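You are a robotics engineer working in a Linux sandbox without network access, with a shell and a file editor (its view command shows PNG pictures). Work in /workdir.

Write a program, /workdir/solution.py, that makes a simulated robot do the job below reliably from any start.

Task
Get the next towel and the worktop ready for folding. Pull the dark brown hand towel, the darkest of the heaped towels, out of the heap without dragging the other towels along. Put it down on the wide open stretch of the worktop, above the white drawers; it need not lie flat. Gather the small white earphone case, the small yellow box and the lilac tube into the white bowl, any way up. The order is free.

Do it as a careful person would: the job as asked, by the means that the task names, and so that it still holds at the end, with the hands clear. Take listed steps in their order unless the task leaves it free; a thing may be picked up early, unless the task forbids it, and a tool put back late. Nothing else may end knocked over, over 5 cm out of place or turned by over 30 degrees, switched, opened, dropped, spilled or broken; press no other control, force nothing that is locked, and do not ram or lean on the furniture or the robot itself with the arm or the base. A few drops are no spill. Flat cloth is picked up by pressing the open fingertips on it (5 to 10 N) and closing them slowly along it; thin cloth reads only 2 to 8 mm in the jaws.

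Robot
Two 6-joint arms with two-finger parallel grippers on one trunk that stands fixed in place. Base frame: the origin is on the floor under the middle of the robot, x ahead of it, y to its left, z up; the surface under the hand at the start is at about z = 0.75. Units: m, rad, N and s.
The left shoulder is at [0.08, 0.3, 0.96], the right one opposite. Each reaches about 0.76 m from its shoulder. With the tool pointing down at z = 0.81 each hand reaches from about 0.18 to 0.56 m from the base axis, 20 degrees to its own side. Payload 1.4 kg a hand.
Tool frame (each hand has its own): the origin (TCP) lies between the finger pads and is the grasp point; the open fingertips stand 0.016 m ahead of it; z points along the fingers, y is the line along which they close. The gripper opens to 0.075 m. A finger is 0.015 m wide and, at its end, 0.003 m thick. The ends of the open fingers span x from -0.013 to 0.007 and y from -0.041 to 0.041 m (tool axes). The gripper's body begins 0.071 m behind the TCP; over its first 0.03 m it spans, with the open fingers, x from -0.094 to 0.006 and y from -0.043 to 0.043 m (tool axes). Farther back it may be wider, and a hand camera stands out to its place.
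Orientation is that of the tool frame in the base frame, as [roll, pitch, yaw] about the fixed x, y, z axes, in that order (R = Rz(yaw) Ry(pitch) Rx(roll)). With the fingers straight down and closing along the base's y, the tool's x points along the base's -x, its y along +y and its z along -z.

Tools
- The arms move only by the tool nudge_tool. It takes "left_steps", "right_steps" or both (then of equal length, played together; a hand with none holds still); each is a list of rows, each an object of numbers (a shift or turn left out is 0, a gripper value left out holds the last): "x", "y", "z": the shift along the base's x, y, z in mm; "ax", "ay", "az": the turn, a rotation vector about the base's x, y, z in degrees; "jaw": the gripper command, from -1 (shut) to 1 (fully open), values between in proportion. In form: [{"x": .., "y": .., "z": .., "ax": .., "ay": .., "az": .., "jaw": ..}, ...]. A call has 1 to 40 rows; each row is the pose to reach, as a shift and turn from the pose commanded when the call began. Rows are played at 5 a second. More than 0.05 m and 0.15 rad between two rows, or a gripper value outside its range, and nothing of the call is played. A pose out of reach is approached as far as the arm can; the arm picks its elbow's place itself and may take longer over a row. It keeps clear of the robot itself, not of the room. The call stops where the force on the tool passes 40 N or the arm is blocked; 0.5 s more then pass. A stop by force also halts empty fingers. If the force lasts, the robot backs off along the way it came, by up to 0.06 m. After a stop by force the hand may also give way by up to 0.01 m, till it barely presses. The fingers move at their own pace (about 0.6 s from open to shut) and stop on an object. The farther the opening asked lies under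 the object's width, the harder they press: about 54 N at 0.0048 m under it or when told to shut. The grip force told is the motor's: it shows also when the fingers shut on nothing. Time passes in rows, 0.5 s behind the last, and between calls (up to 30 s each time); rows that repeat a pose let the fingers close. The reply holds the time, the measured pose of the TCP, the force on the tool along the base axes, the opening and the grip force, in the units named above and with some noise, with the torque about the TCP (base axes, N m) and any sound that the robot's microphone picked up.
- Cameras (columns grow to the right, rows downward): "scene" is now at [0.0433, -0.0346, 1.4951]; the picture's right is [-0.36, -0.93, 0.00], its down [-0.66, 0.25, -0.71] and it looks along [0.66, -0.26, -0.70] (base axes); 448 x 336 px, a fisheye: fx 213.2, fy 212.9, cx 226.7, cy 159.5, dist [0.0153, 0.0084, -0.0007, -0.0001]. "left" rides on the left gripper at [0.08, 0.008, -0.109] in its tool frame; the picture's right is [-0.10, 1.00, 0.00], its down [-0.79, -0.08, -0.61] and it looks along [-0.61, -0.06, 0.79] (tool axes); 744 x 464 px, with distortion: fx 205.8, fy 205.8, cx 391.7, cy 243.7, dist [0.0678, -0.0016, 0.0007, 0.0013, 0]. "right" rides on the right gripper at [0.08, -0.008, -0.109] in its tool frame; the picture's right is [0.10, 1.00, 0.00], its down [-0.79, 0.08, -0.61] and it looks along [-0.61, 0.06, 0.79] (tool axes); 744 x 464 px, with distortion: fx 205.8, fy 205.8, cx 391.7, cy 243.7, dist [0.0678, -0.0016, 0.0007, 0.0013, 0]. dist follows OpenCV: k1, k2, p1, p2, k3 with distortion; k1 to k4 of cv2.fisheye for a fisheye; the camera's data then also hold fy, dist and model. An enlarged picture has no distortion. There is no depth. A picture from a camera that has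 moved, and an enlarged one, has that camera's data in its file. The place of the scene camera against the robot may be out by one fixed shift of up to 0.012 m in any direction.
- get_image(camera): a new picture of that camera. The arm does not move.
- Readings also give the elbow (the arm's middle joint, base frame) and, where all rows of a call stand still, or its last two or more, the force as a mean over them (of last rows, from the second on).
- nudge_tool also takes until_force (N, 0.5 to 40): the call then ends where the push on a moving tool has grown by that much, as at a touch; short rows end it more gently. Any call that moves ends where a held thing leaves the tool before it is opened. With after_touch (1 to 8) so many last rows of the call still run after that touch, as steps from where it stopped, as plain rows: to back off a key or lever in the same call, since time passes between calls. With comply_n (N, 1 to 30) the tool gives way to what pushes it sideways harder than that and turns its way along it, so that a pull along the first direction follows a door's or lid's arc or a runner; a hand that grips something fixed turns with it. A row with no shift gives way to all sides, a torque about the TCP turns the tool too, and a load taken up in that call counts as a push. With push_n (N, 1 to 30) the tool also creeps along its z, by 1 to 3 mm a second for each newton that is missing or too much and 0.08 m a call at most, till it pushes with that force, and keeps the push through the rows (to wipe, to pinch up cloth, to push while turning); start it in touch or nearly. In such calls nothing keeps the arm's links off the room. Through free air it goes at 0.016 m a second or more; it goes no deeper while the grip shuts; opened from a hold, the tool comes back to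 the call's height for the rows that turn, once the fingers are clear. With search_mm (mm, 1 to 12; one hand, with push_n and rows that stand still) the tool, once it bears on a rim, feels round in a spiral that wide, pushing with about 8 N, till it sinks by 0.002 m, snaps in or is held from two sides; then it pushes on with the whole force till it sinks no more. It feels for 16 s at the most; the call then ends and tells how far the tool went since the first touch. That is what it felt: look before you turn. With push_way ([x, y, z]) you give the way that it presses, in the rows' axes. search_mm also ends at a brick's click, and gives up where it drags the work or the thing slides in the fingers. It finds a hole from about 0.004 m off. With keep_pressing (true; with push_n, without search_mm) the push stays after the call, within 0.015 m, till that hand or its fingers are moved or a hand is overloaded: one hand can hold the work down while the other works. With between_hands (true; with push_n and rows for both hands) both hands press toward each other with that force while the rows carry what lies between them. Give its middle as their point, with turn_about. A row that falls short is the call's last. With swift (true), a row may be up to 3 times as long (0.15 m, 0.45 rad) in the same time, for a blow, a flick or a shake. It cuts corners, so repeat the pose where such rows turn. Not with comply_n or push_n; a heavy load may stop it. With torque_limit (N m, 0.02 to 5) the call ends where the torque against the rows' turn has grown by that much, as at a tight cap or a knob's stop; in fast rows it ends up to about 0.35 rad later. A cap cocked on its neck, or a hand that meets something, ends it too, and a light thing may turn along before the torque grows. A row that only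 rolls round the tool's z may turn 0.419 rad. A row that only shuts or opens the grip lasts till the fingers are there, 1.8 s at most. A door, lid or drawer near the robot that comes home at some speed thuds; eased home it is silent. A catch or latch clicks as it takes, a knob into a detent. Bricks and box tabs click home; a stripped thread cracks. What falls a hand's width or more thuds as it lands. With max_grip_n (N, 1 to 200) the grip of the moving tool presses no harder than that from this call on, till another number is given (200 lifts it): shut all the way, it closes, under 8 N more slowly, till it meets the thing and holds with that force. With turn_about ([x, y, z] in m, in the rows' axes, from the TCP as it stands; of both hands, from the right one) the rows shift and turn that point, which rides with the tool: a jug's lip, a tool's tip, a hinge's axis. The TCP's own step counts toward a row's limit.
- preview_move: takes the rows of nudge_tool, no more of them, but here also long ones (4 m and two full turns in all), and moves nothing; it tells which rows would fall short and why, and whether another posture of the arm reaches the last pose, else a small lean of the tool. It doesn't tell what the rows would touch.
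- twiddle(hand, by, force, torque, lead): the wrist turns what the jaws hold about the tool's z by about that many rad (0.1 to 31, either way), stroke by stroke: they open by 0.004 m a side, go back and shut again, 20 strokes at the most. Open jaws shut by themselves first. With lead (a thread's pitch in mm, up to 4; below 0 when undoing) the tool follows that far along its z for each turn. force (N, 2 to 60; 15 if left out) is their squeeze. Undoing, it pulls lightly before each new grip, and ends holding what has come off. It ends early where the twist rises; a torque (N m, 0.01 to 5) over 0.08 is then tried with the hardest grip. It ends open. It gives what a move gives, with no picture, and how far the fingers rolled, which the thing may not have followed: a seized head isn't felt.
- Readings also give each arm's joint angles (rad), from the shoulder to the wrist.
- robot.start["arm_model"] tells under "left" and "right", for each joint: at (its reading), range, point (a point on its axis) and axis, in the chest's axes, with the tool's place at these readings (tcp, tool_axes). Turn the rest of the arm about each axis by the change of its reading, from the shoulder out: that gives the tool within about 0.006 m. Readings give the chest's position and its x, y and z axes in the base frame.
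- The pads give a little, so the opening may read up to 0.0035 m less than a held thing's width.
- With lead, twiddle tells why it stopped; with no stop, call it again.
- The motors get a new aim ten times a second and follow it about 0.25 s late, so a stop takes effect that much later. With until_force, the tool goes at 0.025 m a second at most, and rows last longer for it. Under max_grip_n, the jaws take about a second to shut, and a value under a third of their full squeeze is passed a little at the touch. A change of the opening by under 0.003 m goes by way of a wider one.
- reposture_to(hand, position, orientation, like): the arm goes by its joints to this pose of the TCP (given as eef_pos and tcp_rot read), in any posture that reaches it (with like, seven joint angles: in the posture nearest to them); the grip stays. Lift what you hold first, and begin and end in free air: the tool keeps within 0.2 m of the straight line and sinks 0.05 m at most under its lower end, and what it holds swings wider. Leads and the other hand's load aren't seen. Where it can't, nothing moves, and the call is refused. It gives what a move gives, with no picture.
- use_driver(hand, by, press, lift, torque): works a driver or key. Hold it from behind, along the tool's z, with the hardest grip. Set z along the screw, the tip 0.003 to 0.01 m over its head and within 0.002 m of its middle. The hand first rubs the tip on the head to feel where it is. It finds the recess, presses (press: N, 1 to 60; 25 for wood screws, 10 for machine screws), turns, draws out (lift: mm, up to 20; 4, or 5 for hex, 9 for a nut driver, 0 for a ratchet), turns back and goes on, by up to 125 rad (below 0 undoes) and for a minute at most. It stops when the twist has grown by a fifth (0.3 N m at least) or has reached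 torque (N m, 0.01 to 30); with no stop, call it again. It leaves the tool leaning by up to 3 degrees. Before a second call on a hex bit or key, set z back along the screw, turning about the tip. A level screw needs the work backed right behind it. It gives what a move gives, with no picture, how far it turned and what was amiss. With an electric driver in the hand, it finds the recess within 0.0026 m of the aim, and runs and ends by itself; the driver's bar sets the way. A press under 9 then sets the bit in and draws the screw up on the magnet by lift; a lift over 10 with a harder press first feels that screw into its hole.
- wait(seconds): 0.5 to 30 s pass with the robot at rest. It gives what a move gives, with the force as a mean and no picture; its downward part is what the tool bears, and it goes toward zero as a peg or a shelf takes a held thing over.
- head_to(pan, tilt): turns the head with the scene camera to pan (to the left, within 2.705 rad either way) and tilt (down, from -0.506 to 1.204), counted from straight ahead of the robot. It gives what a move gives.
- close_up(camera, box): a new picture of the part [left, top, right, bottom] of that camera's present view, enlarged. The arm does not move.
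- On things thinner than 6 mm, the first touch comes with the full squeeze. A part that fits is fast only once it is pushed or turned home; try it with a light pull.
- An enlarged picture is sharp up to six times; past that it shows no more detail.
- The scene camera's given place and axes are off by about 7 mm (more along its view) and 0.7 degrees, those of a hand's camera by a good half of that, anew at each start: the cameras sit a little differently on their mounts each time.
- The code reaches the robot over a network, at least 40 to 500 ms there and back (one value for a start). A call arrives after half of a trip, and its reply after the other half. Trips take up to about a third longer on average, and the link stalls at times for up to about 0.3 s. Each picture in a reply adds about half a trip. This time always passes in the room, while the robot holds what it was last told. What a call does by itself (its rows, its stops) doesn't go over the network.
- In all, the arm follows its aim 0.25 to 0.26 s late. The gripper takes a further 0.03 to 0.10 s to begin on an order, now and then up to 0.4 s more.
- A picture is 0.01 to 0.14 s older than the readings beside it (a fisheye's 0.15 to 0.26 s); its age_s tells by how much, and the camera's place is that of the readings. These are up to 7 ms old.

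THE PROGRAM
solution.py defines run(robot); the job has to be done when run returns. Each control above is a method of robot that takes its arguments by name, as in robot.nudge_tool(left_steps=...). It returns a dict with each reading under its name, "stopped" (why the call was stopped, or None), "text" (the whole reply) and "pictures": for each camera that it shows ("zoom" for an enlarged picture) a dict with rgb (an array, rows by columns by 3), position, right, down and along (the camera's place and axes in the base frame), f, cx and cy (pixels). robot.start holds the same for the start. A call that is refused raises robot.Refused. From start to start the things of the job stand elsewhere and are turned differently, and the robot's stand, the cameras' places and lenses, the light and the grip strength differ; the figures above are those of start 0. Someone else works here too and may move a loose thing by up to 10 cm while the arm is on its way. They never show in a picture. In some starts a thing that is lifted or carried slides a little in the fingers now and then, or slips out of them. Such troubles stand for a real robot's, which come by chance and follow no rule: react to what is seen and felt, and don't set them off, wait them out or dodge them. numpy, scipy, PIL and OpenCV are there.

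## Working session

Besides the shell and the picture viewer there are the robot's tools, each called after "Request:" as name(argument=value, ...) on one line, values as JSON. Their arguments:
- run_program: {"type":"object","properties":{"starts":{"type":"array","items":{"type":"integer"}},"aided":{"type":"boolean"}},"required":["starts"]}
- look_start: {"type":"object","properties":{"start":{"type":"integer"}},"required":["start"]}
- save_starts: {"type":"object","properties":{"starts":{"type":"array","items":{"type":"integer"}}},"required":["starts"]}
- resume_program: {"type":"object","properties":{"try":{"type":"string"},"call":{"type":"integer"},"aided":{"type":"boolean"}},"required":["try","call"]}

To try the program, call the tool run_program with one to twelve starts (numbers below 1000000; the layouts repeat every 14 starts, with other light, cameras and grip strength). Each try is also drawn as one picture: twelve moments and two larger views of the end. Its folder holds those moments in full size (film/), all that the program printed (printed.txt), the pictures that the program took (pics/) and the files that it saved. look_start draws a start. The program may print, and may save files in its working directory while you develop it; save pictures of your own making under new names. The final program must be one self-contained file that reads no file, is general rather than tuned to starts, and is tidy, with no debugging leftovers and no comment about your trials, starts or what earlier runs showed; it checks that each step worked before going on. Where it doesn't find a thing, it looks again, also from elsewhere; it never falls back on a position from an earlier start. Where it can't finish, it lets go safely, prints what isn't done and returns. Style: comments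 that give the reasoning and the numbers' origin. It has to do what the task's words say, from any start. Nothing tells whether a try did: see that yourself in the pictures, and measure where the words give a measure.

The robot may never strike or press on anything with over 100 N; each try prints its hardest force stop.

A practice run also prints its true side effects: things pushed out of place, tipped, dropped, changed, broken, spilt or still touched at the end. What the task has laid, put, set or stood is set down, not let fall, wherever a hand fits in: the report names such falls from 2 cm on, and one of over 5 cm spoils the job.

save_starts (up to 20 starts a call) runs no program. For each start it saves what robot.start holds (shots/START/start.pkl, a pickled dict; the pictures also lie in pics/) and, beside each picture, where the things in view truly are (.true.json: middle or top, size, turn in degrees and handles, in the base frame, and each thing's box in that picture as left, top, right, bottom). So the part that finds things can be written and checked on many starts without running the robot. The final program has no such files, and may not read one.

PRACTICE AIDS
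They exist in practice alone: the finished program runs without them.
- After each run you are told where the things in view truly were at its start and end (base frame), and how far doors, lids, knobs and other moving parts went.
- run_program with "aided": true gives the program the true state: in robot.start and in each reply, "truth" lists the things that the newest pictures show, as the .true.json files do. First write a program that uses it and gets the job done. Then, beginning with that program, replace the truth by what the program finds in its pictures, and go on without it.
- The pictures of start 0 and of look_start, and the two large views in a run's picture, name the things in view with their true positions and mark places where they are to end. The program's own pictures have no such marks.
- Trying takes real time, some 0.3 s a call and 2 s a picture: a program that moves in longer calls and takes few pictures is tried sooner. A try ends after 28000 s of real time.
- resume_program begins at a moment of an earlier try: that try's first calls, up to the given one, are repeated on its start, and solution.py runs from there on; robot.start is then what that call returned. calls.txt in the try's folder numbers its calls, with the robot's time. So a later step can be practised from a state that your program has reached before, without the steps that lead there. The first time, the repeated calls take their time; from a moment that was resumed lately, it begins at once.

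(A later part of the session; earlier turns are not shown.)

```bash
cd /workdir && cat src/50_job.py
```

```text
# ------------------------------------------------------------------ the job

FRONT, FRONT_RADIUS = np.array([0.35, 0.0]), 0.5      # all that either hand can reach ahead
THING_VIEWS = ((-0.1, 0.95), (0.55, 0.95), (-0.75, 0.95))            # pan and tilt of the head
TOWEL_VIEWS = ((-0.75, 0.85), (-0.1, 0.85), (-1.3, 0.85), (0.55, 0.85))
ZOOM = [117, 50, 337, 270]    # the middle of the head picture, 60 degrees wide and twice as sharp


class Job:
    def __init__(self, robot):
        self.robot = robot
        self.arms = {side: Arm(robot, side) for side in ("right", "left")}
        self.bowl = None
        self.lying = {}           # kind: Seen, for what lies on the worktop
        self.last_seen = {}       # kind: the place where it was last seen or held
        self.stowed = {}          # kind: Block, for what is in the bowl, from the bowl's middle
        self.failures = []        # (kind, side) of each attempt that failed
        self.towel_done = False

    def park(self, but=None):
        for arm in self.arms.values():
            if arm is not but:
                arm.park()

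    def head_picture(self, view, box=ZOOM):
        self.robot.head_to(pan=view[0], tilt=view[1])
        if box is None:
            return self.robot.get_image(camera="scene")["pictures"]["scene"]
        return self.robot.close_up(camera="scene", box=box)["pictures"]["zoom"]

    # -------------------------------------------------------------- the small things

    def survey(self):
        """Find the bowl and what lies beside it, turning the head while something is missing."""
        self.park()
        self.lying, bowl, pics = {}, None, []
        for view in THING_VIEWS:
            pics.append(self.head_picture(view))
            bowl = bowl or find_bowl(pics[-1], FRONT, FRONT_RADIUS)
            while bowl and pics:
                pic = pics.pop()
                self.bowl = bowl
                for kind in KINDS:
                    seen = None if kind in self.lying else find_thing(pic, kind, FRONT, FRONT_RADIUS, bowl)
                    if seen:
                        self.stowed.pop(kind, None)
                        self.lying[kind], self.last_seen[kind] = seen, seen.xy
            if bowl and len(self.lying) + len(self.stowed) == len(KINDS):
                return
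        if not bowl:
            raise Trouble("the bowl is not to be seen")

    def search(self, kind):
        """Look with a hand camera where the head cannot: in and behind the bowl, under the chest."""
        places = [(self.last_seen[kind], 0.13)] if kind in self.last_seen else []
        places += [(self.bowl.xy, 0.22)] + [(np.array([0.25, y]), 0.22) for y in (-0.3, 0.0, 0.3)]
        for place, radius in places:
            arm = min(self.arms.values(), key=lambda arm: from_shoulder(arm.side, place)[0])
            # From 0.3 m ahead of the robot the camera sees under the edge of the chest.
            distance, yaw = from_shoulder(arm.side, np.maximum(place, (0.3, -1)))
            self.park(but=arm)
            arm.set_jaws(FULL_OPENING)
            arm.swing(reach_out(arm.side, min(distance, 0.58), yaw, 0.93))
            pic = arm.look()
            if seen := find_thing(pic, kind, place, radius, self.bowl):
                self.lying[kind] = seen
                return
            if length(place - self.bowl.xy) < 0.1:
                if seen := find_thing(pic, kind, self.bowl.xy, 0.07, self.bowl, inside=True):
                    self.stowed[kind] = Block(kind, seen.xy - self.bowl.xy, seen.yaw, FLOOR_HEIGHT + kind.height)
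                    return
        raise Trouble(f"the {kind.name} is not to be seen")

    def grasp_for(self, arm, kind, present=None):
        blocks = [Block(other, seen.xy, seen.yaw, other.height)
                  for other, seen in self.lying.items() if other is not kind]
        return plan_grasp(arm.side, kind, self.lying[kind], self.bowl, blocks, present)

    def choose_arm(self, kind):
        """The hand with the easier grasp; one that has failed or must first come counts less."""
        options = []
        for side, arm in self.arms.items():
            if grasp := self.grasp_for(arm, kind):
                # The hand may find the thing 3 cm farther out than the head did, and from
                # 0.55 m on it has to lean more for each centimetre.
                stretch = 8 * max(0, from_shoulder(side, self.lying[kind].xy)[0] - 0.52)
                failed = self.failures.count((kind, side))
                options.append((grasp.cost + stretch + 0.1 * arm.parked + 0.3 * failed, side))
        if not options:
            raise Trouble(f"no hand can take the {kind.name} to the bowl")
        return self.arms[min(options)[1]]

    def straddle(self, arm, kind):
        """Come down with the open fingers on both sides of a thing, looking at each stage.

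        Each look corrects the aim.  A correction larger than the camera's own error at that
        height means that the thing has been moved, and the hand starts again from above.
        """
        heights, errors = (HOVER, 0.055, 0.0), (0.03, 0.013)
        stage, present, opening, misses = 0, None, None, 0
        for _ in range(10):
            grasp = self.grasp_for(arm, kind, present)
            if grasp is None:
                raise Trouble(f"the {kind.name} lies out of the {arm.side} hand's reach")
            if stage == 2 and length(turn_between(present, grasp.pose.axes)) > 0.3:
                stage = 1
            if stage == 0:
                arm.rise()
            if grasp.opening != opening:
                opening = grasp.opening
                arm.set_jaws(opening)
            if stage == 0:
                arm.swing(raised(grasp.pose, HOVER))
            else:
                arm.line(*(raised(grasp.pose, height) for height in heights[1:stage + 1]), step=0.015)
            present, pic = grasp.pose.axes, arm.look()
            before = self.lying[kind]
            seen = (find_thing(pic, kind, before.xy, 0.13, self.bowl) if stage == 0 else
                    find_thing(pic, kind, before.xy, 0.04))
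            if seen:
                self.lying[kind], self.last_seen[kind] = seen, seen.xy
            elif stage == 0:
                raise Trouble(f"the {kind.name} is not under the hand")
            if stage == 2:
                # The fingers may hide the thing here; then the grip itself will tell.
                off = self.lying[kind].xy - before.xy + (grasp.pose.xyz - arm.pose().xyz)[:2]
                along, across = turned(off, -grasp.yaw)
                room = (opening - grasp.shape.width) / 2
                if abs(along) < grasp.shape.length / 4 and abs(across) < room + 0.003:
                    return grasp, along
                stage = 0
                continue
            arm.trim()
            if stage == 0:
                self.update_neighbours(pic, kind)
            # If it shows from above but twice not from lower down, it is hidden, not gone.
            misses += not seen
            shift = length(seen.xy - before.xy) if seen else np.inf if misses < 2 else 0
            stage = stage + 1 if shift < errors[stage] else stage if shift < 0.03 else 0
        raise Trouble(f"the {kind.name} does not lie still")

    def update_neighbours(self, pic, kind):
        """The hand camera also tells best where the things next to the fingers lie."""
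        for other, before in self.lying.items():
            if other is not kind and length(before.xy - self.lying[kind].xy) < 0.12:
                self.lying[other] = find_thing(pic, other, before.xy, 0.04, self.bowl) or before

    @staticmethod
    def holds(arm, shape):
        """The pads give by 3.5 mm, and a thing that lies on its side is up to 5 mm narrower."""
        return shape.height - 0.006 < arm.opening() < shape.width + 0.008

    def check_hold(self, arm, shape):
        if not self.holds(arm, shape):
            raise Trouble("it is not in the fingers")

    def hover_over_bowl(self, arm, shape, held):
        """Bring a held thing over the bowl until a look from there agrees with the plan."""
        bowl, present, settled = self.bowl._replace(foot=TABLE), None, False
        for attempt in range(6):
            blocks = [block._replace(xy=bowl.xy + block.xy) for block in self.stowed.values()]
            release = plan_release(arm.side, shape, held, bowl, blocks, present)
            if release is None:
                raise Trouble(f"the bowl is out of the {arm.side} hand's reach")
            if settled:
                return release
            arm.swing(release.hover, step=0.03)
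            self.check_hold(arm, shape)
            arm.trim()
            present = release.pose.axes
            seen = find_bowl(arm.look(), bowl.xy, 0.12, pivot=arm.pose().xyz)
            if seen:
                settled = length(seen.xy - bowl.xy) < 0.03
                # The fitted height is uncertain by as much as it is large, so half is taken.
                bowl = seen._replace(foot=TABLE + np.clip((seen.foot - TABLE) / 2, -0.003, 0.01))
            else:
                # Without the hand camera, two agreeing looks by the head must do.
                seen = find_bowl(self.head_picture(THING_VIEWS[0]), FRONT, FRONT_RADIUS)
                settled = bool(seen and attempt and length(seen.xy - bowl.xy) < 0.015)
                bowl = seen._replace(foot=TABLE) if seen else bowl
            if length(bowl.xy - self.bowl.xy) > 0.035:
                self.bowl = bowl
        raise Trouble("the bowl is not to be seen under the hand")

    def stow(self, arm, kind):
        """Take one thing from the worktop and set it down in the bowl."""
        self.park(but=arm)
        grasp, along = self.straddle(arm, kind)
        # 20 N holds these light things well and dents neither the card box nor the tube.
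        arm.set_jaws(0, 0, 0, max_grip_n=20)
        try:
            self.check_hold(arm, grasp.shape)
            xyz, axes = arm.pose()
            foot = at(xyz[:2] + turned(underside(grasp.shape) + (along, 0), grasp.yaw), TABLE)
            del self.lying[kind]
            arm.line(Pose(at(arm.aim.xyz[:2], BOWL_HOVER - 0.015), arm.aim.axes), step=0.02)
            self.check_hold(arm, grasp.shape)
            release = self.hover_over_bowl(arm, grasp.shape, (foot - xyz) @ axes)
            arm.line(release.hover, raised(release.pose, 0.02), step=0.02)
            arm.line(release.pose, step=0.007)
            self.check_hold(arm, grasp.shape)
        except Trouble:
            self.put_back(arm, grasp)
            raise
        finally:
            self.last_seen[kind] = arm.pose().xyz[:2]
        arm.set_jaws(min(arm.opening() + 0.01, FULL_OPENING))
        self.stowed[kind] = release.block
        arm.line(release.hover, step=0.02)

    def put_back(self, arm, grasp):
        """Let go safely: what is still in the fingers goes back to where it lay."""
        if self.holds(arm, grasp.shape) and length(arm.aim.xyz - grasp.pose.xyz) > 0.03:
            arm.rise()
            arm.swing(raised(grasp.pose, HOVER), step=0.03)
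            arm.line(grasp.pose, step=0.015)
        if arm.opening() > 0.005:
            arm.set_jaws(min(arm.opening() + 0.02, FULL_OPENING))

    def gather(self):
        """Put all the small things into the bowl; after any mishap, look at everything anew."""
        while True:
            self.survey()
            todo = [kind for kind in KINDS if kind not in self.stowed
                    and sum(failed is kind for failed, _ in self.failures) < 5]
            if not todo:
                return
            for kind in todo:
                arm = None
                try:
                    if kind not in self.lying:
                        self.search(kind)
                    if kind in self.lying:
                        arm = self.choose_arm(kind)
                        self.stow(arm, kind)
                except Trouble as trouble:
                    print(f"{kind.name}: {trouble}")
                    self.failures.append((kind, arm and arm.side))
                    break

    # -------------------------------------------------------------- the towel

    def find_towel(self):
        """The best place to pinch the brown towel; the head turns on till it sees a good one."""
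        self.park()
        found = []
        for view in TOWEL_VIEWS:
            pic = self.head_picture(view)
            hem = find_hem(pic, 0.55 * direction(view[0]), 0.4)
            if hem and min(from_shoulder(side, hem.xy)[0] for side in SHOULDER) < 0.68:
                found.append(hem)
                if hem.score > 3:       # all brown, straight, near a corner and clear of the others
                    break
        if not found:
            raise Trouble("the brown towel is not to be seen")
        return best_of(found)

    def choose_spot(self, side):
        """The middle of the open stretch, or the nearest roomy place to it that the hand reaches."""
        plan, room = open_worktop(self.head_picture((-0.3, 0.9), box=None), np.array([0.5, 0.0]), 0.9)
        room = np.minimum(room, np.maximum(length(plan.xy - self.bowl.xy) - RIM_RADIUS, 0)) if self.bowl else room
        room *= (length(plan.xy) < 0.8) & (plan.xy[..., 0] > 0.2)
        middle = plan.xy[room > 0.7 * room.max()].mean(0)
        room *= from_shoulder(side, plan.xy)[0] < 0.62
        if room.max() < 0.12:
            raise Trouble("no open stretch of worktop is within reach")
        # The heaped towel is about 0.25 m across; 0.22 m all round leaves it a good margin.
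        roomy = plan.xy[room >= min(0.22, 0.9 * room.max())]
        return roomy[length(roomy - middle).argmin()]

    def pinch_pose(self, side, hem):
        """Fingers across the towel's edge, the outer one 15 mm lower: that is the folds' thickness."""
        _, outward = from_shoulder(side, hem.xy)
        yaw = outward + half_turn(hem.yaw - outward)
        roll = 0.2 * np.sign(np.cos(yaw - hem.yaw))
        # Commanded 20 mm under where the tips land, the soft arm presses with about 9 N.
        xyz = at(hem.xy, TABLE + 0.006)
        turns = np.array([np.sin(outward), -np.cos(outward), 0]) * np.arange(0.2, 1.0, 0.05)[:, None]
        axes = Rotation.from_rotvec(turns).as_matrix() @ aimed(yaw, 0, roll)
        able = np.minimum(inverse(side, xyz, axes)[1], inverse(side, xyz + 0.06 * UP, axes)[1]) > 0.04
        if not able.any():
            raise Trouble("the brown towel is out of reach")
        return Pose(xyz, axes[able.argmax()])

    def pinch(self, arm, hem):
        """Aim by the hand camera, press the open fingertips on the towel and close them slowly."""
        arm.set_jaws(FULL_OPENING, max_grip_n=200)
        for distance, error in ((0.17, 0.05), (0.1, 0.02)):
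            for _ in range(3):
                arm.swing(backed_off(self.pinch_pose(arm.side, hem), distance))
                arm.trim()
                before, hem = hem, find_hem(arm.look(), hem.xy, error + 0.03)
                if hem is None:
                    raise Trouble("the brown towel is not under the hand")
                if length(hem.xy - before.xy) < error:
                    break
        pose = self.pinch_pose(arm.side, hem)
        arm.line(raised(pose, 0.06), raised(pose, 0.045), pose, step=0.015)
        for openings in np.linspace(0.85 * FULL_OPENING, 0, 6).reshape(2, 3):
            arm.set_jaws(*openings)
        self.check_towel(arm)

    @staticmethod
    def check_towel(arm):
        """One fold reads 5 mm in the jaws, all of them 15 mm, empty jaws nothing."""
        if arm.opening() < 0.0015:
            raise Trouble("the towel is not in the fingers")

    def draw_out_and_lay(self, arm, spot):
        """Lift the towel straight up, carry it hanging and let it fold onto the spot.

        Pulled sideways it would take the towels that lie on it along; lifted, it lets
        them slide off.  It hangs by up to 0.55 m.
        """
        distance, yaw = from_shoulder(arm.side, arm.aim.xyz[:2])
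        arm.line(raised(arm.aim, 0.06), step=0.025)
        for height in (0.15, 0.24, 0.33, 0.44, 0.56):
            arm.swing(self.hang(arm, distance, yaw, height), step=0.025)
            self.check_towel(arm)
        # The lower end lands 8 cm beyond the spot and the hand ends as far short of it,
        # so that the towel sinks away from the fingers and not onto them.
        reach, yaw = from_shoulder(arm.side, spot)
        arm.swing(self.hang(arm, min(distance, reach), yaw, 0.56), step=0.03)
        self.check_towel(arm)
        arm.swing(*(self.hang(arm, reach + beyond, yaw, height) for beyond, height in
                    ((0.08, 0.36), (0.04, 0.24), (-0.02, 0.13), (-0.08, 0.04))), step=0.03)

    @staticmethod
    def hang(arm, distance, yaw, height):
        """A pose that high over the worktop and as nearly that far out as the arm reaches."""
        distance = min(distance, 0.76 - 0.45 * height)      # high and stretched, it sags by 6 cm
        poses = (reach_out(arm.side, out, yaw, TABLE + height, 0.25) for out in np.arange(distance, 0.1, -0.01))
        return next(pose for pose in poses if pose)

    def towel_lies_at(self, spot):
        """Whether the brown towel lies round the spot, with no other towel at or on it."""
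        self.park()
        plan = Plan(self.head_picture((heading(spot), 0.85)), spot, 0.45, TABLE + 0.012, 0.003)
        dark, brown, others = towel_masks(plan)
        patches, _ = ndimage.label(plan.without_specks(dark, 0.006))
        near = patches[brown & (length(plan.xy - spot) < 0.2) & (patches > 0)]
        if not near.size:
            return False
        patch = patches == np.bincount(near).argmax()
        # Folded small it covers 0.02 square metres; the heap is many times larger, and blue.
        return (patch.sum() * plan.cell ** 2 > 0.008 and others[patch].mean() < 0.2
                and length(plan.xy[patch].mean(0) - spot) < 0.16)

    def move_towel(self):
        spot = None
        for _ in range(4):
            try:
                hem = self.find_towel()
                arm = min(self.arms.values(), key=lambda arm: from_shoulder(arm.side, hem.xy)[0])
                spot = self.choose_spot(arm.side) if spot is None else spot
                try:
                    self.pinch(arm, hem)
                    self.draw_out_and_lay(arm, spot)
                finally:
                    self.let_go_of_towel(arm)
            except Trouble as trouble:
                print(f"brown towel: {trouble}")
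            self.towel_done = spot is not None and self.towel_lies_at(spot)
            if self.towel_done:
                return

    def let_go_of_towel(self, arm):
        """Open the hand, but low over the worktop if the towel still hangs from it."""
        distance, yaw = from_shoulder(arm.side, arm.aim.xyz[:2])
        try:
            if 0.0015 < arm.opening() < 0.04 and arm.aim.xyz[2] > TABLE + 0.06:
                arm.swing(self.hang(arm, distance, yaw, 0.05), step=0.03)
        finally:
            arm.set_jaws(0.05)
        if arm.aim.xyz[2] < TABLE + 0.2:
            arm.swing(self.hang(arm, distance - 0.06, yaw, 0.2), step=0.03)


def run(robot):
    job = Job(robot)
    for step in (job.gather, job.move_towel, job.park):
        try:
            step()
        except (Trouble, robot.Refused) as trouble:
            print(f"Given up: {trouble}")
    undone = [f"the {kind.name} is not in the bowl" for kind in KINDS if kind not in job.stowed]
    undone += ["the brown towel is not on the open worktop"] * (not job.towel_done)
    print("Not done: " + "; ".join(undone) if undone else "Done.")
```

```bash
cd /workdir && cat src/30_arm.py src/90_debug.py build.sh dev/fake.py dev/ed.py
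```

```text
# ------------------------------------------------------------------ the arms

# Link lengths and joint ranges are those of robot.start["arm_model"].
SHOULDER = {"left": np.array([0.06, 0.3, 0.96]), "right": np.array([0.06, -0.3, 0.96])}
HIP, UPPER_ARM, WRIST = 0.02, 0.264, 0.074
FOREARM, FOREARM_BEND = np.hypot(0.245, 0.06), np.arctan2(0.06, 0.245)
TCP_OFFSET = np.array([0.044, 0.0, 0.1663])   # from the wrist's middle, in tool axes
TOOL_AXES = np.array([[0.0, 0, 1], [0, 1, 0], [-1, 0, 0]])
# The elbow is kept 0.2 rad short of straight, where the arm sags and wanders.
LOWEST = np.array([-2.58, -1.535, FOREARM_BEND + 0.2, -1.535, -1.535, -2.059])
HIGHEST = np.array([2.58, 2.059, 3.054, 1.535, 1.535, 2.059])
FULL_OPENING = 0.075

Pose = namedtuple("Pose", "xyz axes")


def aimed(yaw, pitch=0.0, roll=0.0):
    """Tool axes with the fingers down and closing across the heading `yaw`.

    pitch swings the fingertips toward that heading, roll to its left.
    """
    return rot("ZYX", (yaw, -pitch, roll)) @ np.diag([-1.0, 1.0, -1.0])


def forward(side, joints):
    """The tool's pose at these joint angles."""
    swing, lift, elbow, pitch, yaw, roll = np.moveaxis(joints, -1, 0)
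    fore = lift + elbow - FOREARM_BEND
    slope = lift + elbow + pitch - np.pi / 2
    out = HIP + UPPER_ARM * np.sin(lift) + FOREARM * np.sin(fore) + WRIST * np.cos(slope)
    high = UPPER_ARM * np.cos(lift) + FOREARM * np.cos(fore) - WRIST * np.sin(slope)
    axes = rot("Z", (swing,)) @ rot("YZX", (slope, yaw, roll)) @ TOOL_AXES
    return Pose(SHOULDER[side] + at(direction(swing) * out[..., None], high) + axes @ TCP_OFFSET, axes)


def inverse(side, xyz, axes):
    """The joint angles for tool poses, elbow up, and their least distance from a joint's limit."""
    wrist = xyz - axes @ TCP_OFFSET - SHOULDER[side]
    swing = heading(wrist)
    local = rot("Z", (-swing,)) @ axes @ TOOL_AXES.T
    slope = np.arctan2(-local[..., 2, 0], local[..., 0, 0])
    yaw = np.arcsin(np.clip(local[..., 1, 0], -1, 1))
    roll = np.arctan2(-local[..., 1, 2], local[..., 1, 1])
    out = length(wrist[..., :2]) - HIP - WRIST * np.cos(slope)
    high = wrist[..., 2] + WRIST * np.sin(slope)
    bend = np.arccos(np.clip((out ** 2 + high ** 2 - UPPER_ARM ** 2 - FOREARM ** 2)
                             / (2 * UPPER_ARM * FOREARM), -1, 1))
    lift = np.arctan2(out, high) - np.arctan2(FOREARM * np.sin(bend), UPPER_ARM + FOREARM * np.cos(bend))
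    elbow = bend + FOREARM_BEND
    joints = np.stack([swing, lift, elbow, slope - lift - elbow + np.pi / 2, yaw, roll], -1)
    return joints, np.minimum(joints - LOWEST, HIGHEST - joints).min(-1)


def from_shoulder(side, xy):
    """Distance and heading of a place from an arm's first axis."""
    way = xy - SHOULDER[side][:2]
    return length(way), heading(way)


def reach_out(side, distance, yaw, z, least=0.0):
    """The pose at that distance, heading and height with the least pitch the arm allows."""
    xyz = at(SHOULDER[side][:2] + distance * direction(yaw), z)
    choices = aimed(yaw, np.arange(least, 2.0, 0.05))
    able = inverse(side, xyz, choices)[1] > 0.1
    return Pose(xyz, choices[able.argmax()]) if able.any() else None


class Arm:
    """One arm.  Rows count from the robot's last command, so that is kept here as `aim`."""

    def __init__(self, robot, side):
        self.robot, self.side, self.readings = robot, side, robot.start
        self.aim = self.pose()
        self.parked = False

    def pose(self):
        return Pose(np.array(self.readings[self.side + "_eef_pos"]),
                    Rotation.from_euler("xyz", self.readings[self.side + "_tcp_rot"]).as_matrix())

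    def off_aim(self):
        return length(self.pose().xyz - self.aim.xyz)

    def opening(self):
        return self.readings[self.side + "_width"]

    def look(self):
        return self.robot.get_image(camera=self.side)["pictures"][self.side]

    def nudge(self, rows, **options):
        self.readings = self.robot.nudge_tool(**{self.side + "_steps": rows}, **options)

    def set_jaws(self, *openings, **options):
        self.nudge([{"jaw": 2 * opening / FULL_OPENING - 1} for opening in openings], **options)

    def play(self, poses):
        """Run through poses, 20 to a call, so that no row turns over 180 degrees from the first."""
        self.parked = False
        for first in range(0, len(poses), 20):
            part = poses[first:first + 20]
            steps = [np.r_[1000 * (xyz - self.aim.xyz), np.degrees(turn_between(self.aim.axes, axes))]
                     for xyz, axes in part]
            rows = [dict(zip(("x", "y", "z", "ax", "ay", "az"), step.tolist())) for step in steps]
            try:
                # A row out of reach ends a call without a word, and only the preview
                # tells that from the sag of the soft joints.
                preview = self.robot.preview_move(**{self.side + "_steps": rows})
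                self.nudge(rows)
                self.aim = part[-1]
                if self.readings["stopped"]:
                    raise Trouble(self.readings["stopped"])
                if f"{self.side} hand would fall short" in preview and self.off_aim() > 0.02:
                    raise Trouble(f"the {self.side} arm fell short")
            except (Trouble, self.robot.Refused) as trouble:
                self.readings = self.robot.wait(seconds=1)      # emptied jaws run shut
                self.aim = self.pose()
                raise Trouble(trouble)

    def line(self, *goals, step=0.03):
        """Move straight from goal to goal."""
        poses, last = [], self.aim
        for goal in goals:
            shift, turn = goal.xyz - last.xyz, turn_between(last.axes, goal.axes)
            count = int(max(length(shift) / step, length(turn) / 0.12)) + 1
            poses += [Pose(last.xyz + share * shift, Rotation.from_rotvec(share * turn).as_matrix() @ last.axes)
                      for share in np.arange(1, count + 1) / count]
            last = goal
        self.play(poses)

    def swing(self, *goals, step=0.04):
        """Move from goal to goal joint by joint, which stays in reach, and never dip between."""
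        poses, last = [], self.aim
        for goal in goals:
            xyz, axes = forward(self.side, np.linspace(*(inverse(self.side, *end)[0] for end in (last, goal)), 400))
            xyz[0], axes[0] = last
            xyz[:, 2] = np.maximum(xyz[:, 2], min(last.xyz[2], goal.xyz[2]))
            turns = Rotation.from_matrix(axes[1:] @ axes[:-1].transpose(0, 2, 1)).magnitude()
            effort = np.cumsum(np.maximum(length(np.diff(xyz, axis=0)) / step, turns / 0.12)) + 1e-9
            count = int(effort[-1]) + 1
            marks = np.searchsorted(effort, effort[-1] * np.arange(1, count) / count) + 1
            poses += [Pose(xyz[mark], axes[mark]) for mark in marks] + [goal]
            last = goal
        self.play(poses)

    def trim(self):
        """In free air: take what the hand is off into the aim, so that the next move makes up for it.

        Up to 5 mm and 0.04 rad are the joints' friction, which changes with each move.
        """
        xyz, axes = self.pose()
        self.aim = Pose(xyz if self.off_aim() > 0.005 else self.aim.xyz,
                        axes if length(turn_between(axes, self.aim.axes)) > 0.04 else self.aim.axes)

    def rise(self):
        """Go straight up, if need be, till the fingers are 60 mm over the bowl's rim."""
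        if self.aim.xyz[2] < 0.87:
            inward = -0.02 * direction(from_shoulder(self.side, self.aim.xyz[:2])[1])
            self.line(Pose(at(self.aim.xyz[:2] + inward, 0.89), self.aim.axes))

    def park(self):
        """Hold the hand high at the robot's side, out of the head camera's view of the worktop."""
        if not self.parked:
            self.rise()
            distance, yaw = (0.3, -1.65) if self.side == "right" else (0.23, 0.7)
            self.swing(reach_out(self.side, distance, yaw, 1.02))
            self.parked = True




# ================================================================== development logging
import time as _time
_LOG = open("log.txt", "w")
_T0 = _time.time()
np.set_printoptions(precision=3, suppress=True, linewidth=200)
_STATE = {"truth": {}, "t": 0}
def _log(*a):
    print(f"[{_STATE['t']:6.1f} r{_time.time()-_T0:5.0f}]", *a, file=_LOG, flush=True)
def _fmt(v):
    if isinstance(v, Kind): return v.name.split()[-1]
    if isinstance(v, Arm): return v.side
    if isinstance(v, Pose):
        z = v.axes[:, 2]; return f"P({v.xyz} lean {np.degrees(np.arccos(np.clip(-z[2],-1,1))):.0f} hd {np.degrees(np.arctan2(-v.axes[0,1], v.axes[1,1])):.0f})"
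    if isinstance(v, dict): return "pic" if "rgb" in v else "dict"
    if isinstance(v, tuple): return "(" + ", ".join(map(_fmt, v)) + ")"
    if isinstance(v, list): return "[" + ", ".join(map(_fmt, v)) + "]"
    if isinstance(v, (float, np.floating)): return f"{v:.3f}"
    if isinstance(v, np.ndarray): return str(v) if v.size < 5 else "arr"
    if isinstance(v, Job): return ""
    return str(v)
def _wrap(owner, name):
    f = owner[name] if isinstance(owner, dict) else getattr(owner, name)
    def g(*a, **k):
        r = f(*a, **k); _log(name, *[_fmt(x) for x in a], "->", _fmt(r)); return r
    if isinstance(owner, dict): owner[name] = g
    else: setattr(owner, name, g)
for _n in ("find_thing", "find_bowl", "find_hem", "plan_grasp", "plan_release"): _wrap(globals(), _n)
for _n in ("choose_spot", "towel_lies_at", "straddle", "search"): _wrap(Job, _n)
class _Spy:
    def __init__(s, r): s._r = r; s.start = r.start; s.Refused = r.Refused; s.n = 0
    def __getattr__(s, name):
        def f(**k):
            try: rep = getattr(s._r, name)(**k); s.n += 1
            except BaseException as e:
                _log("EXCEPTION", name, type(e), isinstance(e, s.Refused), e); raise
            _STATE["t"] = rep.get("time_s", _STATE["t"])
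            if name == "nudge_tool":
                h = "left" if "left_steps" in k else "right"
                _log(f"#{s.n}", h, len(k[h + "_steps"]), "rows at", np.array(rep[h + "_eef_pos"]), "w", rep[h + "_width"], "g", rep[h + "_finger_force"], "F", rep[h + "_ft_force"], rep["stopped"] or "", rep.get("sound") or "")
            elif name == "preview_move":
                if "short" in rep["text"]: _log(f"#{s.n}", "PREVIEW", rep["text"])
            else:
                _log(f"#{s.n}", name, k)
            for t in rep.get("truth", []):
                if any(w in t["name"] for w in ("earphone", "yellow pl", "lilac hand", "white bowl", "towel")) and "centre" in t:
                    old = _STATE["truth"].get(t["name"])
                    if old is None or np.linalg.norm(np.array(old) - t["centre"]) > 0.003:
                        _log("      TRUTH", t["name"], t["centre"], "yaw", t.get("yaw"), "tilt", t.get("tilt")); _STATE["truth"][t["name"]] = t["centre"]
            return rep
        return f
_run = run
def run(robot):
    if NO_TOWEL:
        Job.move_towel = lambda self: (self.find_towel(), self.choose_spot("right"))
    if NO_THINGS:
        Job.gather = Job.survey
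    _run(_Spy(robot))
#!/bin/bash
# usage: build.sh final | debug [NO_TOWEL=1] [NO_THINGS=1]
cd /workdir
cat src/10_head.py src/20_see.py src/30_arm.py src/40_plan.py src/50_job.py > solution.py
if [ "$1" != final ]; then cat src/90_debug.py >> solution.py; echo "NO_TOWEL=NO_THINGS=0" >> solution.py; for a in "${@:2}"; do echo "$a" >> solution.py; done; fi
python3 -m py_compile solution.py && wc -l solution.py
"""No physics: checks row limits, reach and the plans, with perception replaced by the truth."""
import sys,json,pickle,numpy as np
sys.path[:0]=['/workdir','/workdir/dev']
import solution as S
from truth import truth
from geo import load
from scipy.spatial.transform import Rotation as Rot
np.set_printoptions(precision=3,suppress=True)
class Fake:
    class Refused(Exception): pass
    def __init__(s,n,shake=0,seed=0):
        s.start=pickle.load(open(f'/workdir/shots/{n}/start.pkl','rb')); s.st=dict(s.start); T=s.T=truth(n); s.n=n
        r=np.random.default_rng(seed)
        s.things={k:[np.array(T[m]['centre'][:2])+shake*r.uniform(-1,1,2),np.radians(T[m]['yaw']+o)+(shake>0)*r.uniform(0,3)] for k,m,o in((S.CASE,'case',0),(S.BOX,'box',90),(S.TUBE,'tube',90))}
        s.bowl=np.array(T['bowl']['centre'][:2]); s.held=None; s.calls=0; s.low=9
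    def nudge_tool(s,**kw):
        s.calls+=1
        for h in('left','right'):
            rows=kw.get(h+'_steps')
            if not rows: continue
            assert len(rows)<=40
            p0=np.array(s.st[h+'_eef_pos']);R0=Rot.from_euler('xyz',s.st[h+'_tcp_rot']).as_matrix();pp,RR=p0,R0
            s.st=dict(s.st)
            for r in rows:
                p=p0+np.array([r.get(k,0) for k in 'xyz'])/1000;R=Rot.from_rotvec(np.radians([r.get(k,0) for k in('ax','ay','az')])).as_matrix()@R0
                assert np.linalg.norm(p-pp)<=.05 and Rot.from_matrix(R@RR.T).magnitude()<=.15,(p-pp,Rot.from_matrix(R@RR.T).magnitude())
                if S.inverse(h,p,R)[1]<-.03: print('   UNREACHABLE',p,S.inverse(h,p,R))
                pp,RR=p,R
                if 'jaw' in r:
                    assert -1<=r['jaw']<=1; w=(r['jaw']+1)*.0375
                    near=[k for k,v in s.things.items() if np.linalg.norm(v[0]-p[:2])<.02]
                    if w<.01 and near: s.held=near[0]; w=s.held.width; del s.things[s.held]
                    elif w<.01: w=s.held.width if s.held else .012
                    elif w>.03 and s.held and w>s.held.width: s.held=None
                    s.st[h+'_width']=w
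            s.st[h+'_eef_pos']=p.tolist(); s.st[h+'_tcp_rot']=Rot.from_matrix(R).as_euler('xyz').tolist(); s.st['time_s']+=len(rows)*.2+.6
        return s.st
    def wait(s,**k): return s.st
    def __getattr__(s,n): return lambda **k: dict(pictures=dict(zoom=0,scene=0,left=0,right=0))
pr,pg=S.plan_release,S.plan_grasp
def lean(P): return round(np.degrees(np.arccos(np.clip(-P.axes[2,2],-1,1))))
def go(n,shake=0,seed=0,verbose=True):
    f=Fake(n,shake,seed); out={}
    S.find_thing=lambda pic,kind,c,r,bowl=None,inside=False: S.Seen(*f.things[kind],1.) if kind in f.things else None
    S.find_bowl=lambda *a,**k: S.Bowl(f.bowl,.75,1.)
    top=f.T['top']; a0=np.radians(top['yaw']+135); hem=S.turned(np.array([.406,-.601])-[.644,-.276],a0)+top['top'][:2]
    S.find_hem=lambda *a: S.Seen(hem,np.radians(124)+a0,3.5)
    S.Job.choose_spot=lambda self,side: (lambda d,y: S.SHOULDER[side][:2]+min(d,.62)*S.direction(y))(*S.from_shoulder(side,np.array(top['top'][:2])))
    S.Job.towel_lies_at=lambda *a: True
    def g(side,kind,seen,bowl,blocks,present=None):
        r=pg(side,kind,seen,bowl,blocks,present)
        if present is not None and r: out[kind.name]=f"{kind.name[-4:]} {side[0]} z{r.pose.xyz[2]:.3f} {'L' if r.shape!=kind else ''}l{lean(r.pose)} r{np.degrees(np.arcsin(r.pose.axes[2,1])):.0f} o{(r.opening-r.shape.width)*500:.0f}"
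        return r
    def p(side,kind,held,bowl,blocks,present=None):
        r=pr(side,kind,held,bowl,blocks,present)
        if present is not None and r: out[kind.name]+=f" > l{lean(r.pose)} {np.round(S.turned(r.block.xy,-r.block.yaw)*1000)} t{np.degrees(r.block.yaw-S.from_shoulder(side,bowl.xy)[1]):.0f} z{r.pose.xyz[2]:.3f}"
        return r
    S.plan_grasp,S.plan_release=g,p
    S.run(f)
    if verbose: print(n,round(f.st['time_s']),f.calls,' | '.join(out.values()))
if __name__=='__main__':
    if sys.argv[1]=='shake':
        for seed in range(int(sys.argv[2])): go(seed%14,.07,seed)
    else:
        for n in sys.argv[1:]: go(int(n))
def sub(f,a,b):
    f='/workdir/src/'+f
    s=open(f).read(); assert s.count(a)==1,(f,a,s.count(a)); open(f,'w').write(s.replace(a,b))
```

```bash
cd /workdir && cat src/20_see.py
```

```text
# ------------------------------------------------------------------ pictures

def project(pic, points):
    """Pixel (column, row) of base-frame points; NaN where the lens cannot see them."""
    rays = np.asarray(points, float) - pic["position"]
    x, y, z = (rays @ np.asarray(pic[axis]) for axis in ("right", "down", "along"))
    if pic.get("model") == "fisheye":
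        off_axis = np.hypot(x, y) + 1e-12
        angle = np.arctan2(off_axis, z)
        bent = angle * (1 + sum(k * angle ** (2 * i + 2) for i, k in enumerate(pic["dist"])))
        u, v = x * bent / off_axis, y * bent / off_axis
    else:
        # Past 68 degrees off the axis the distortion polynomial no longer holds.
        z = np.where(np.hypot(x, y) < 2.5 * z, z, np.nan)
        u, v = x / z, y / z
        if "dist" in pic:
            k1, k2, p1, p2, k3 = pic["dist"]
            r2 = u * u + v * v
            gain = 1 + r2 * (k1 + r2 * (k2 + r2 * k3))
            u, v = (u * gain + 2 * p1 * u * v + p2 * (r2 + 2 * u * u),
                    v * gain + 2 * p2 * u * v + p1 * (r2 + 2 * v * v))
    return np.stack([pic["cx"] + pic["f"] * u, pic["cy"] + pic.get("fy", pic["f"]) * v], -1)


class Plan:
    """A picture laid onto a level plane: a square map, rows along x, columns along y.

    light, red and blue are logarithms relative to the worktop's own colour (red
    and blue against green), which takes out exposure and colour cast.
    """

    def __init__(self, pic, centre, half, z, cell):
        self.eye, self.z, self.cell = np.asarray(pic["position"]), z, cell
        steps = np.arange(-round(half / cell), round(half / cell) + 1) * cell
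        self.xy = np.stack(np.meshgrid(steps, steps, indexing="ij"), -1) + centre
        pixels = np.nan_to_num(project(pic, at(self.xy, z)) - 0.5, nan=-9).astype(np.float32)
        rows, columns = pic["rgb"].shape[:2]
        self.seen = np.all((pixels >= 1) & (pixels <= (columns - 2, rows - 2)), -1)
        calm = cv2.GaussianBlur(pic["rgb"].astype(np.float32), (0, 0), 0.6)
        logs = np.log(2 + cv2.remap(calm, pixels[..., 0], pixels[..., 1], cv2.INTER_LINEAR))
        self.light = logs.mean(-1)
        self.red, self.blue = logs[..., 0] - logs[..., 1], logs[..., 2] - logs[..., 1]
        # The worktop is the commonest of the bright surfaces in any map made here.
        if self.seen.any():
            bright = self.seen & (self.light > np.percentile(self.light[self.seen], 90) - 0.5)
            for layer in (self.light, self.red, self.blue):
                layer -= np.median(layer[bright])

    def sample(self, layer, xy):
        """A layer's values at base-frame places."""
        cells = np.moveaxis((xy - self.xy[0, 0]) / self.cell, -1, 0)
        return ndimage.map_coordinates(np.asarray(layer, np.float32), cells, order=1)

    def cast(self, points):
        """Where points in space show in this map."""
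        rays = points - self.eye
        return self.eye[:2] + rays[..., :2] * (self.z - self.eye[2]) / rays[..., 2:]

    def smooth(self, layer, metres):
        return cv2.GaussianBlur(layer.astype(np.float32), (0, 0), metres / self.cell)

    def disc(self, metres):
        size = 2 * max(1, round(metres / self.cell)) + 1
        return cv2.getStructuringElement(cv2.MORPH_ELLIPSE, (size, size))

    def grow(self, mask, metres):
        return cv2.dilate(mask.astype(np.uint8), self.disc(metres)) > 0

    def without_specks(self, mask, metres):
        return self.grow(~self.grow(~mask, metres), metres)

    def distance_to(self, mask):
        return cv2.distanceTransform((~mask).astype(np.uint8), cv2.DIST_L2, 5) * self.cell

    def dark(self):
        """Fingers, towels and gaps: under half as bright as the worktop."""
        return self.smooth(self.light, 0.0015) < -0.75

    def yellow(self):
        """0 to 1.  The box has blue -0.95 and red 0.16; the wooden floor blue -0.2."""
        return np.clip((-self.smooth(self.blue, 0.001) - 0.3) / 0.3, 0, 1) * (self.light > -1.3)

    def lilac(self):
        """0 to 1.  The tube has red 0.10, blue 0.20 and light -0.2; the towels are darker."""
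        tint = self.smooth(self.red + self.blue, 0.0015)
        bluish = self.smooth(self.blue, 0.0015) > 0.03
        return np.clip((tint - 0.08) / 0.14, 0, 1) * bluish * (self.light > -0.9)

    def rise(self, layer, blur):
        """By how much a layer rises for each millimetre along x and along y."""
        return np.stack(np.gradient(self.smooth(layer, blur), self.cell * 1000))

    def edges(self, layer, faint, ignore=False):
        """A layer's rise, levelled to about 1 where it beats `faint`.

        Levelling makes a faint edge all round count for more than a strong bit of one.
        """
        rise = self.rise(layer, 0.0012)
        rise /= np.sqrt((rise ** 2).sum(0) + faint ** 2)
        return rise * ~self.grow(~self.seen | ignore, 0.002)

    def facing(self, edges, slack):
        """For each of 16 headings: how strongly an edge within `slack` rises that way."""
        strength = np.hypot(*edges) + 1e-6
        layers = []
        for x, y in direction(np.arange(16) * np.pi / 8):
            # The fourth power of the cosine leaves half at 33 degrees off the heading.
            agree = np.clip((edges[0] * x + edges[1] * y) / strength, 0, 1)
            layer = (strength * agree ** 4).astype(np.float32)
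            layers.append(cv2.dilate(layer, self.disc(slack)) if slack else layer)
        return np.array(layers)

    def peaks(self, score, allowed, count):
        """The places of the best few local maxima of a score."""
        score = np.where(allowed & self.seen, score, -1).astype(np.float32)
        tops = np.argwhere((score == cv2.dilate(score, self.disc(0.02))) & (score > 0))
        return [self.xy[cell] for cell in sorted(map(tuple, tops), key=lambda c: -score[c])[:count]]


def match_outline(plan, layers, corners, count, strict=True):
    """For each cell, 0 to 1: how well edges that rise inward follow a convex outline there.

    A thing in full view has edges on every side: if strict, the weakest third counts for half.
    """
    ring = cv2.convexHull(corners.astype(np.float32), clockwise=False)[:, 0].astype(float)
    ring = np.vstack([ring, ring[:1]])
    way = np.r_[0, np.cumsum(length(np.diff(ring, axis=0)))]
    marks = np.linspace(0, way[-1], count, endpoint=False)
    points = np.stack([np.interp(marks, way, ring[:, i]) for i in (0, 1)], -1)
    inward = turned(np.roll(points, -1, 0) - np.roll(points, 1, 0), np.pi / 2)
    faces = np.round(heading(inward) / (np.pi / 8)).astype(int) % 16
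    moved = [cv2.warpAffine(layers[face], np.array([[1, 0, -y], [0, 1, -x]]), layers.shape[1:])
             for face, (x, y) in zip(faces, points / plan.cell)]
    each = count // 6
    sixths = np.array([sum(moved[i:i + each]) / each for i in range(0, count, each)])
    weakest = (sixths + np.roll(sixths, 1, 0)).min(0) / 2
    return (sixths.mean(0) + weakest) / 2 if strict else sixths.mean(0)


# ------------------------------------------------------------------ the small things

def outline_of(kind, extra=0.0):
    """The rounded rectangle that a thing shows from above, its length along x."""
    inner = (np.array([kind.length, kind.width]) - kind.margin + extra) / 2 - kind.corner
    return np.array([np.sign(direction(quarter + np.pi / 4)) * inner
                     + kind.corner * direction(quarter + part)
                     for quarter in np.arange(4) * np.pi / 2 for part in (0, np.pi / 4, np.pi / 2)])


def thing_edges(plan, kind):
    """Box and tube have their colour; the white case only the contact shadow round it."""
    if kind is not CASE:
        return plan.edges(plan.yellow() if kind is BOX else plan.lilac(), 0.06)
    coloured = plan.grow(plan.yellow() + plan.lilac() > 0.5, 0.002)
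    # Grain and soft shadows rise by under 0.02 a mm, the case's edge by 0.03 to 0.15.
    return plan.edges(np.maximum(plan.light, -0.9), 0.025, coloured)


def socket_bonus(plan):
    """0 to 0.3 for small dark marks, like the 8 x 3 mm socket on top of the case.

    Under the hand's shadow a part of the case's outline fades, but the socket never does.
    """
    light = plan.smooth(plan.light, 0.0008)
    closed = cv2.morphologyEx(light, cv2.MORPH_CLOSE, plan.disc(0.004))
    return 0.3 * np.clip(plan.smooth(closed - light, 0.001) / 0.25, 0, 1) * (closed > -0.5)


def clutter(plan, seen):
    """The fine detail in a ring 22 to 45 mm round the case, leaving out the fingers and things.

    It is under 0.011 on the worktop, and about 0.025 at the drawers' handles and edges.
    """
    detail = np.abs(plan.smooth(plan.light, 0.0008) - plan.smooth(plan.light, 0.003))
    known = plan.without_specks(plan.dark(), 0.003) | (plan.yellow() + plan.lilac() > 0.5)
    away = length(np.maximum(np.abs(turned(plan.xy - seen.xy, -seen.yaw)) - (0.02, 0.01), 0))
    ring = (away > 0.022) & (away < 0.045) & ~plan.grow(known | ~plan.seen, 0.008)
    return detail[ring].mean() if ring.any() else 0.03


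def fit_thing(pic, kind, near, floor):
    """Fit the thing's solid outline, as this camera would see it, within 15 mm of a guess."""
    plan = Plan(pic, near, 0.07, floor + kind.height / 2, 0.001)
    edges = thing_edges(plan, kind)
    loose = plan.facing(edges, 0.002)
    sharp = (loose + plan.facing(edges, 0)) / 2
    # Rounded things show less of their height than a sharp box does.
    heights = (floor + kind.corner / 2, floor + kind.height - kind.corner / 2)
    bonus = np.where(length(plan.xy - near) < 0.015, 0.0, -2.0)
    if kind is CASE:
        top = plan.cast(at(near, floor + kind.height)) - near
        bonus += plan.sample(socket_bonus(plan), plan.xy + top)

    def fit(yaw, layers):
        solid = np.vstack([at(turned(outline_of(kind), yaw) + near, z) for z in heights])
        score = match_outline(plan, layers, plan.cast(solid) - near, 36) + bonus
        best = np.unravel_index(score.argmax(), score.shape)
        return Seen(plan.xy[best], yaw, score[best])

    rough = best_of(fit(yaw, sharp) for yaw in np.radians(np.arange(0, 180, 12)))
    fine = best_of(fit(rough.yaw + turn, sharp) for turn in np.radians((-6, -3, 0, 3, 6)))
    doubt = 25 * max(0, clutter(plan, fine) - 0.01) if kind is CASE and floor == TABLE else 0
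    return fine._replace(score=fit(fine.yaw, loose).score - doubt)


def find_thing(pic, kind, centre, radius, bowl=None, inside=False):
    """The best match for a small thing within a circle, or None.

    Given a bowl, only what shows beside its opening counts, or else only what shows inside.
    """
    floor = TABLE + FLOOR_HEIGHT * inside
    plan = Plan(pic, centre, radius + 0.04, floor + kind.height / 2, 0.002)
    layers = plan.facing(thing_edges(plan, kind), 0.004)
    score = np.max([match_outline(plan, layers, turned(outline_of(kind, 0.003), yaw), 24)
                    for yaw in np.radians(np.arange(0, 180, 18))], axis=0)
    if kind is CASE:
        score += cv2.dilate(socket_bonus(plan), plan.disc(0.012))
    where = length(plan.xy - centre) <= radius
    if bowl:
        middle, rim = plan.cast(at([bowl.xy, bowl.xy + (RIM_RADIUS, 0)], TABLE + RIM_HEIGHT))
        where &= (length(plan.xy - middle) < length(rim - middle)) == inside
    guesses = plan.peaks(score, where, 8 if kind is CASE and radius > 0.15 else 3)
    fits = [fit_thing(pic, kind, guess, floor) for guess in guesses]
    # A thing in full view scores 0.8 to 1.2, one half hidden 0.6, and the case in the shadow
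    # right under the hand 0.5.  Marks on the worktop stay under 0.55, but a wide search
    # also meets handles and such, which reach 0.7.
    least = 0.75 if radius > 0.15 else 0.46 if radius < 0.05 and kind is CASE else 0.58
    return best_of(fit for fit in fits if fit.score > least)


def find_bowl(pic, centre, radius, pivot=None):
    """The bowl within a circle, or None: a sharp edge on a ring of the rim's size.

    A hand camera is tilted against its reading, about the TCP (the pivot), and sags
    unread on a stretched arm.  Both change the rim's outline and are fitted with it, so
    that the result tells where the bowl is for this hand.
    """
    plan = Plan(pic, centre, radius + 0.15, TABLE + RIM_HEIGHT, 0.002)
    # Only sharp edges count, whichever way they rise: the shading inside is soft.
    fine, coarse = (plan.rise(np.maximum(plan.light, -0.6), blur) for blur in (0.0012, 0.004))
    sharp = np.maximum(np.hypot(*fine) - np.hypot(*coarse), 0)
    edges = fine / (np.hypot(*fine) + 1e-6) * sharp / np.hypot(sharp, 0.005)
    edges *= ~plan.grow(~plan.seen | plan.dark() | (plan.yellow() > 0.5), 0.004)
    # Edges that rise inward, to the white rim, count for more than those that fall.
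    stages = [plan.facing(edges, slack) for slack in (0.008, 0.006, 0.004, 0.002, 0)]
    stages = [np.maximum(layers, 0.7 * np.roll(layers, 8, 0)) for layers in stages]
    outward = direction(np.arange(64) * np.pi / 32)
    faces = (np.arange(64) + 34) // 4 % 16
    # How far off a guess may be: x, y, height, radius, and the tilt about x and y.
    doubt = np.array([0.015, 0.015, 0.003, 0.002, 0.01, 0.01] if pivot is None else
                     [0.015, 0.015, 0.008, 0.001, 0.08, 0.08])

    def support(trials, layers):
        points = at(trials[:, None, :2] + trials[:, None, 3:4] * outward, trials[:, None, 2])
        about = trials[:, None, :3] if pivot is None else pivot
        points = about + (points - about) @ rot("XY", trials[:, 4:].T).transpose(0, 2, 1)
        cells = np.round((plan.cast(points) - plan.xy[0, 0]) / plan.cell).astype(int)
        rows, columns = np.moveaxis(np.clip(cells, 0, len(plan.xy) - 1), -1, 0)
        return layers[faces, rows, columns].mean(1)

    def refine(guess):
        """Cross-entropy search: draw fits at random, keep the best, narrow down."""
        chance = np.random.default_rng(0)
        first = mean = np.r_[guess, plan.z + 0.005 * (pivot is not None), RIM_RADIUS, 0, 0]
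        spread = np.diag(doubt ** 2)
        for layers in stages:
            for _ in range(3):
                trials = chance.multivariate_normal(mean, spread + np.diag(doubt / 40) ** 2, 2000)
                strain = (((trials - first) / doubt)[:, 2:] ** 2).sum(1)
                kept = trials[np.argsort(0.01 * strain - support(trials, layers))[:60]]
                mean, spread = kept.mean(0), 1.5 * np.cov(kept.T)
        return Bowl(mean[:2], mean[2] - RIM_HEIGHT, support(mean[None], stages[3])[0])

    rough = match_outline(plan, stages[0], RIM_RADIUS * outward, 36, strict=False)
    guesses = plan.peaks(rough, length(plan.xy - centre) <= radius, 3)
    fits = [refine(guess) for guess in guesses + [centre]]
    if pivot is not None:
        # The bowl is seldom moved, so a fit far from where it was must be the better by more.
        fits = [fit._replace(score=fit.score - 1.5 * max(0, length(fit.xy - centre) - 0.04))
                for fit in fits]
    # The rim scores 0.62 to 0.95; the worktop's marks and ill-fitting rings under 0.5.
    return best_of(fit for fit in fits if fit.score > 0.55)


# ------------------------------------------------------------------ the towel

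def towel_masks(plan):
    """Where the map is dark, where the brown towel shows, and where the other towels do.

    Brown has red 0.06 and blue 0.02.  The slate and mauve towels have blue 0.12, the
    robot's dark parts no red or no blue, and the floor in the gaps blue -0.15.  The
    light's own tint varies by 0.04 over the room, so the worktop close by is the measure.
    """
    dark = plan.dark() & plan.seen
    bare = plan.seen & (plan.light > -0.3) & (np.hypot(plan.red, plan.blue) < 0.08)

    def mean_over(layer, mask, metres):
        return plan.smooth(layer * mask, metres) / (plan.smooth(mask, metres) + 1e-3)

    red, blue = (mean_over(layer, dark, 0.007) - mean_over(layer, bare, 0.04)
                 for layer in (plan.red, plan.blue))
    brown = dark & (red > 0.02) & (blue > -0.045) & (blue < 0.07)
    others = plan.without_specks(dark & (blue > 0.08), 0.008)
    return dark, plan.without_specks(brown, 0.006), others


def find_hem(pic, centre, radius):
    """Where to pinch the brown towel, and the heading of its edge there, or None.

    The best place is on a straight edge that lies on bare worktop, so that the fingers
    gather all its folds and no other towel, and 55 mm from a free corner, so that
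    lifting it peels the towel out from under the others instead of hauling them.
    """
    plan = Plan(pic, centre, radius + 0.1, TABLE + 0.012, 0.002)
    dark, brown, others = towel_masks(plan)
    room = plan.distance_to(others)
    bare = plan.seen & (plan.light > -0.6)
    patch = np.array(list(product(np.linspace(-0.03, 0.03, 7), np.linspace(0.006, 0.06, 7))))
    found = []
    solid = plan.without_specks(~plan.without_specks(~dark, 0.004), 0.004).astype(np.uint8)
    for ring in cv2.findContours(solid, cv2.RETR_EXTERNAL, cv2.CHAIN_APPROX_NONE)[0]:
        ring = plan.xy[ring[:, 0, 1], ring[:, 0, 0]]             # dark lies to the left
        way = np.r_[0, np.cumsum(length(np.diff(ring, axis=0)))]
        if way[-1] < 0.25:
            continue
        edge = np.stack([np.interp(np.arange(0, way[-1], 0.005), way, xs) for xs in ring.T], -1)

        def ahead(values, metres):
            return np.roll(values, -round(metres / 0.005), 0)

        bend = heading(ahead(edge, 0.025) - edge) - heading(edge - ahead(edge, -0.025))
        bend = (bend + np.pi) % (2 * np.pi) - np.pi              # positive round a corner
        yaw = heading(ahead(edge, 0.03) - ahead(edge, -0.03))
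        along, inward = direction(yaw), direction(yaw + np.pi / 2)
        covered = edge[:, None] + patch[:, :1] * along[:, None] + patch[:, 1:] * inward[:, None]
        brownness = plan.sample(brown, covered).mean(1)
        pinch = edge + 0.025 * inward
        corner = np.clip(bend, 0, 1.6) * plan.sample(plan.seen, edge - 0.01 * inward)
        score = (2 * brownness + np.minimum(plan.sample(room, pinch) / 0.055, 1)
                 - ndimage.maximum_filter1d(np.abs(bend), 7, mode="wrap")
                 + 0.5 * np.maximum(ahead(corner, 0.055), ahead(corner, -0.055)))
        usable = ((brownness > 0.5) & (plan.sample(room, pinch + 0.035 * inward) > 0.005)
                  & (plan.sample(bare, edge - 0.015 * inward) > 0.5)
                  & (length(pinch - centre) <= radius))
        found += [Seen(pinch[i], yaw[i], score[i]) for i in np.flatnonzero(usable)]
    return best_of(found)


def open_worktop(pic, centre, radius):
    """A coarse map, and for each cell how far the plain worktop reaches all round it."""
    plan = Plan(pic, centre, radius, TABLE, 0.005)
    light = plan.smooth(plan.light, 0.004)
    # The worktop's seams dip by under 0.05; the upstand at the wall and any thing by more.
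    relief = np.abs(light - plan.smooth(light, 0.015)) > 0.06
    tinted = np.hypot(plan.smooth(plan.red, 0.008), plan.smooth(plan.blue, 0.008)) > 0.12
    return plan, plan.distance_to(~plan.seen | (light < -0.6) | relief | tinted)
```

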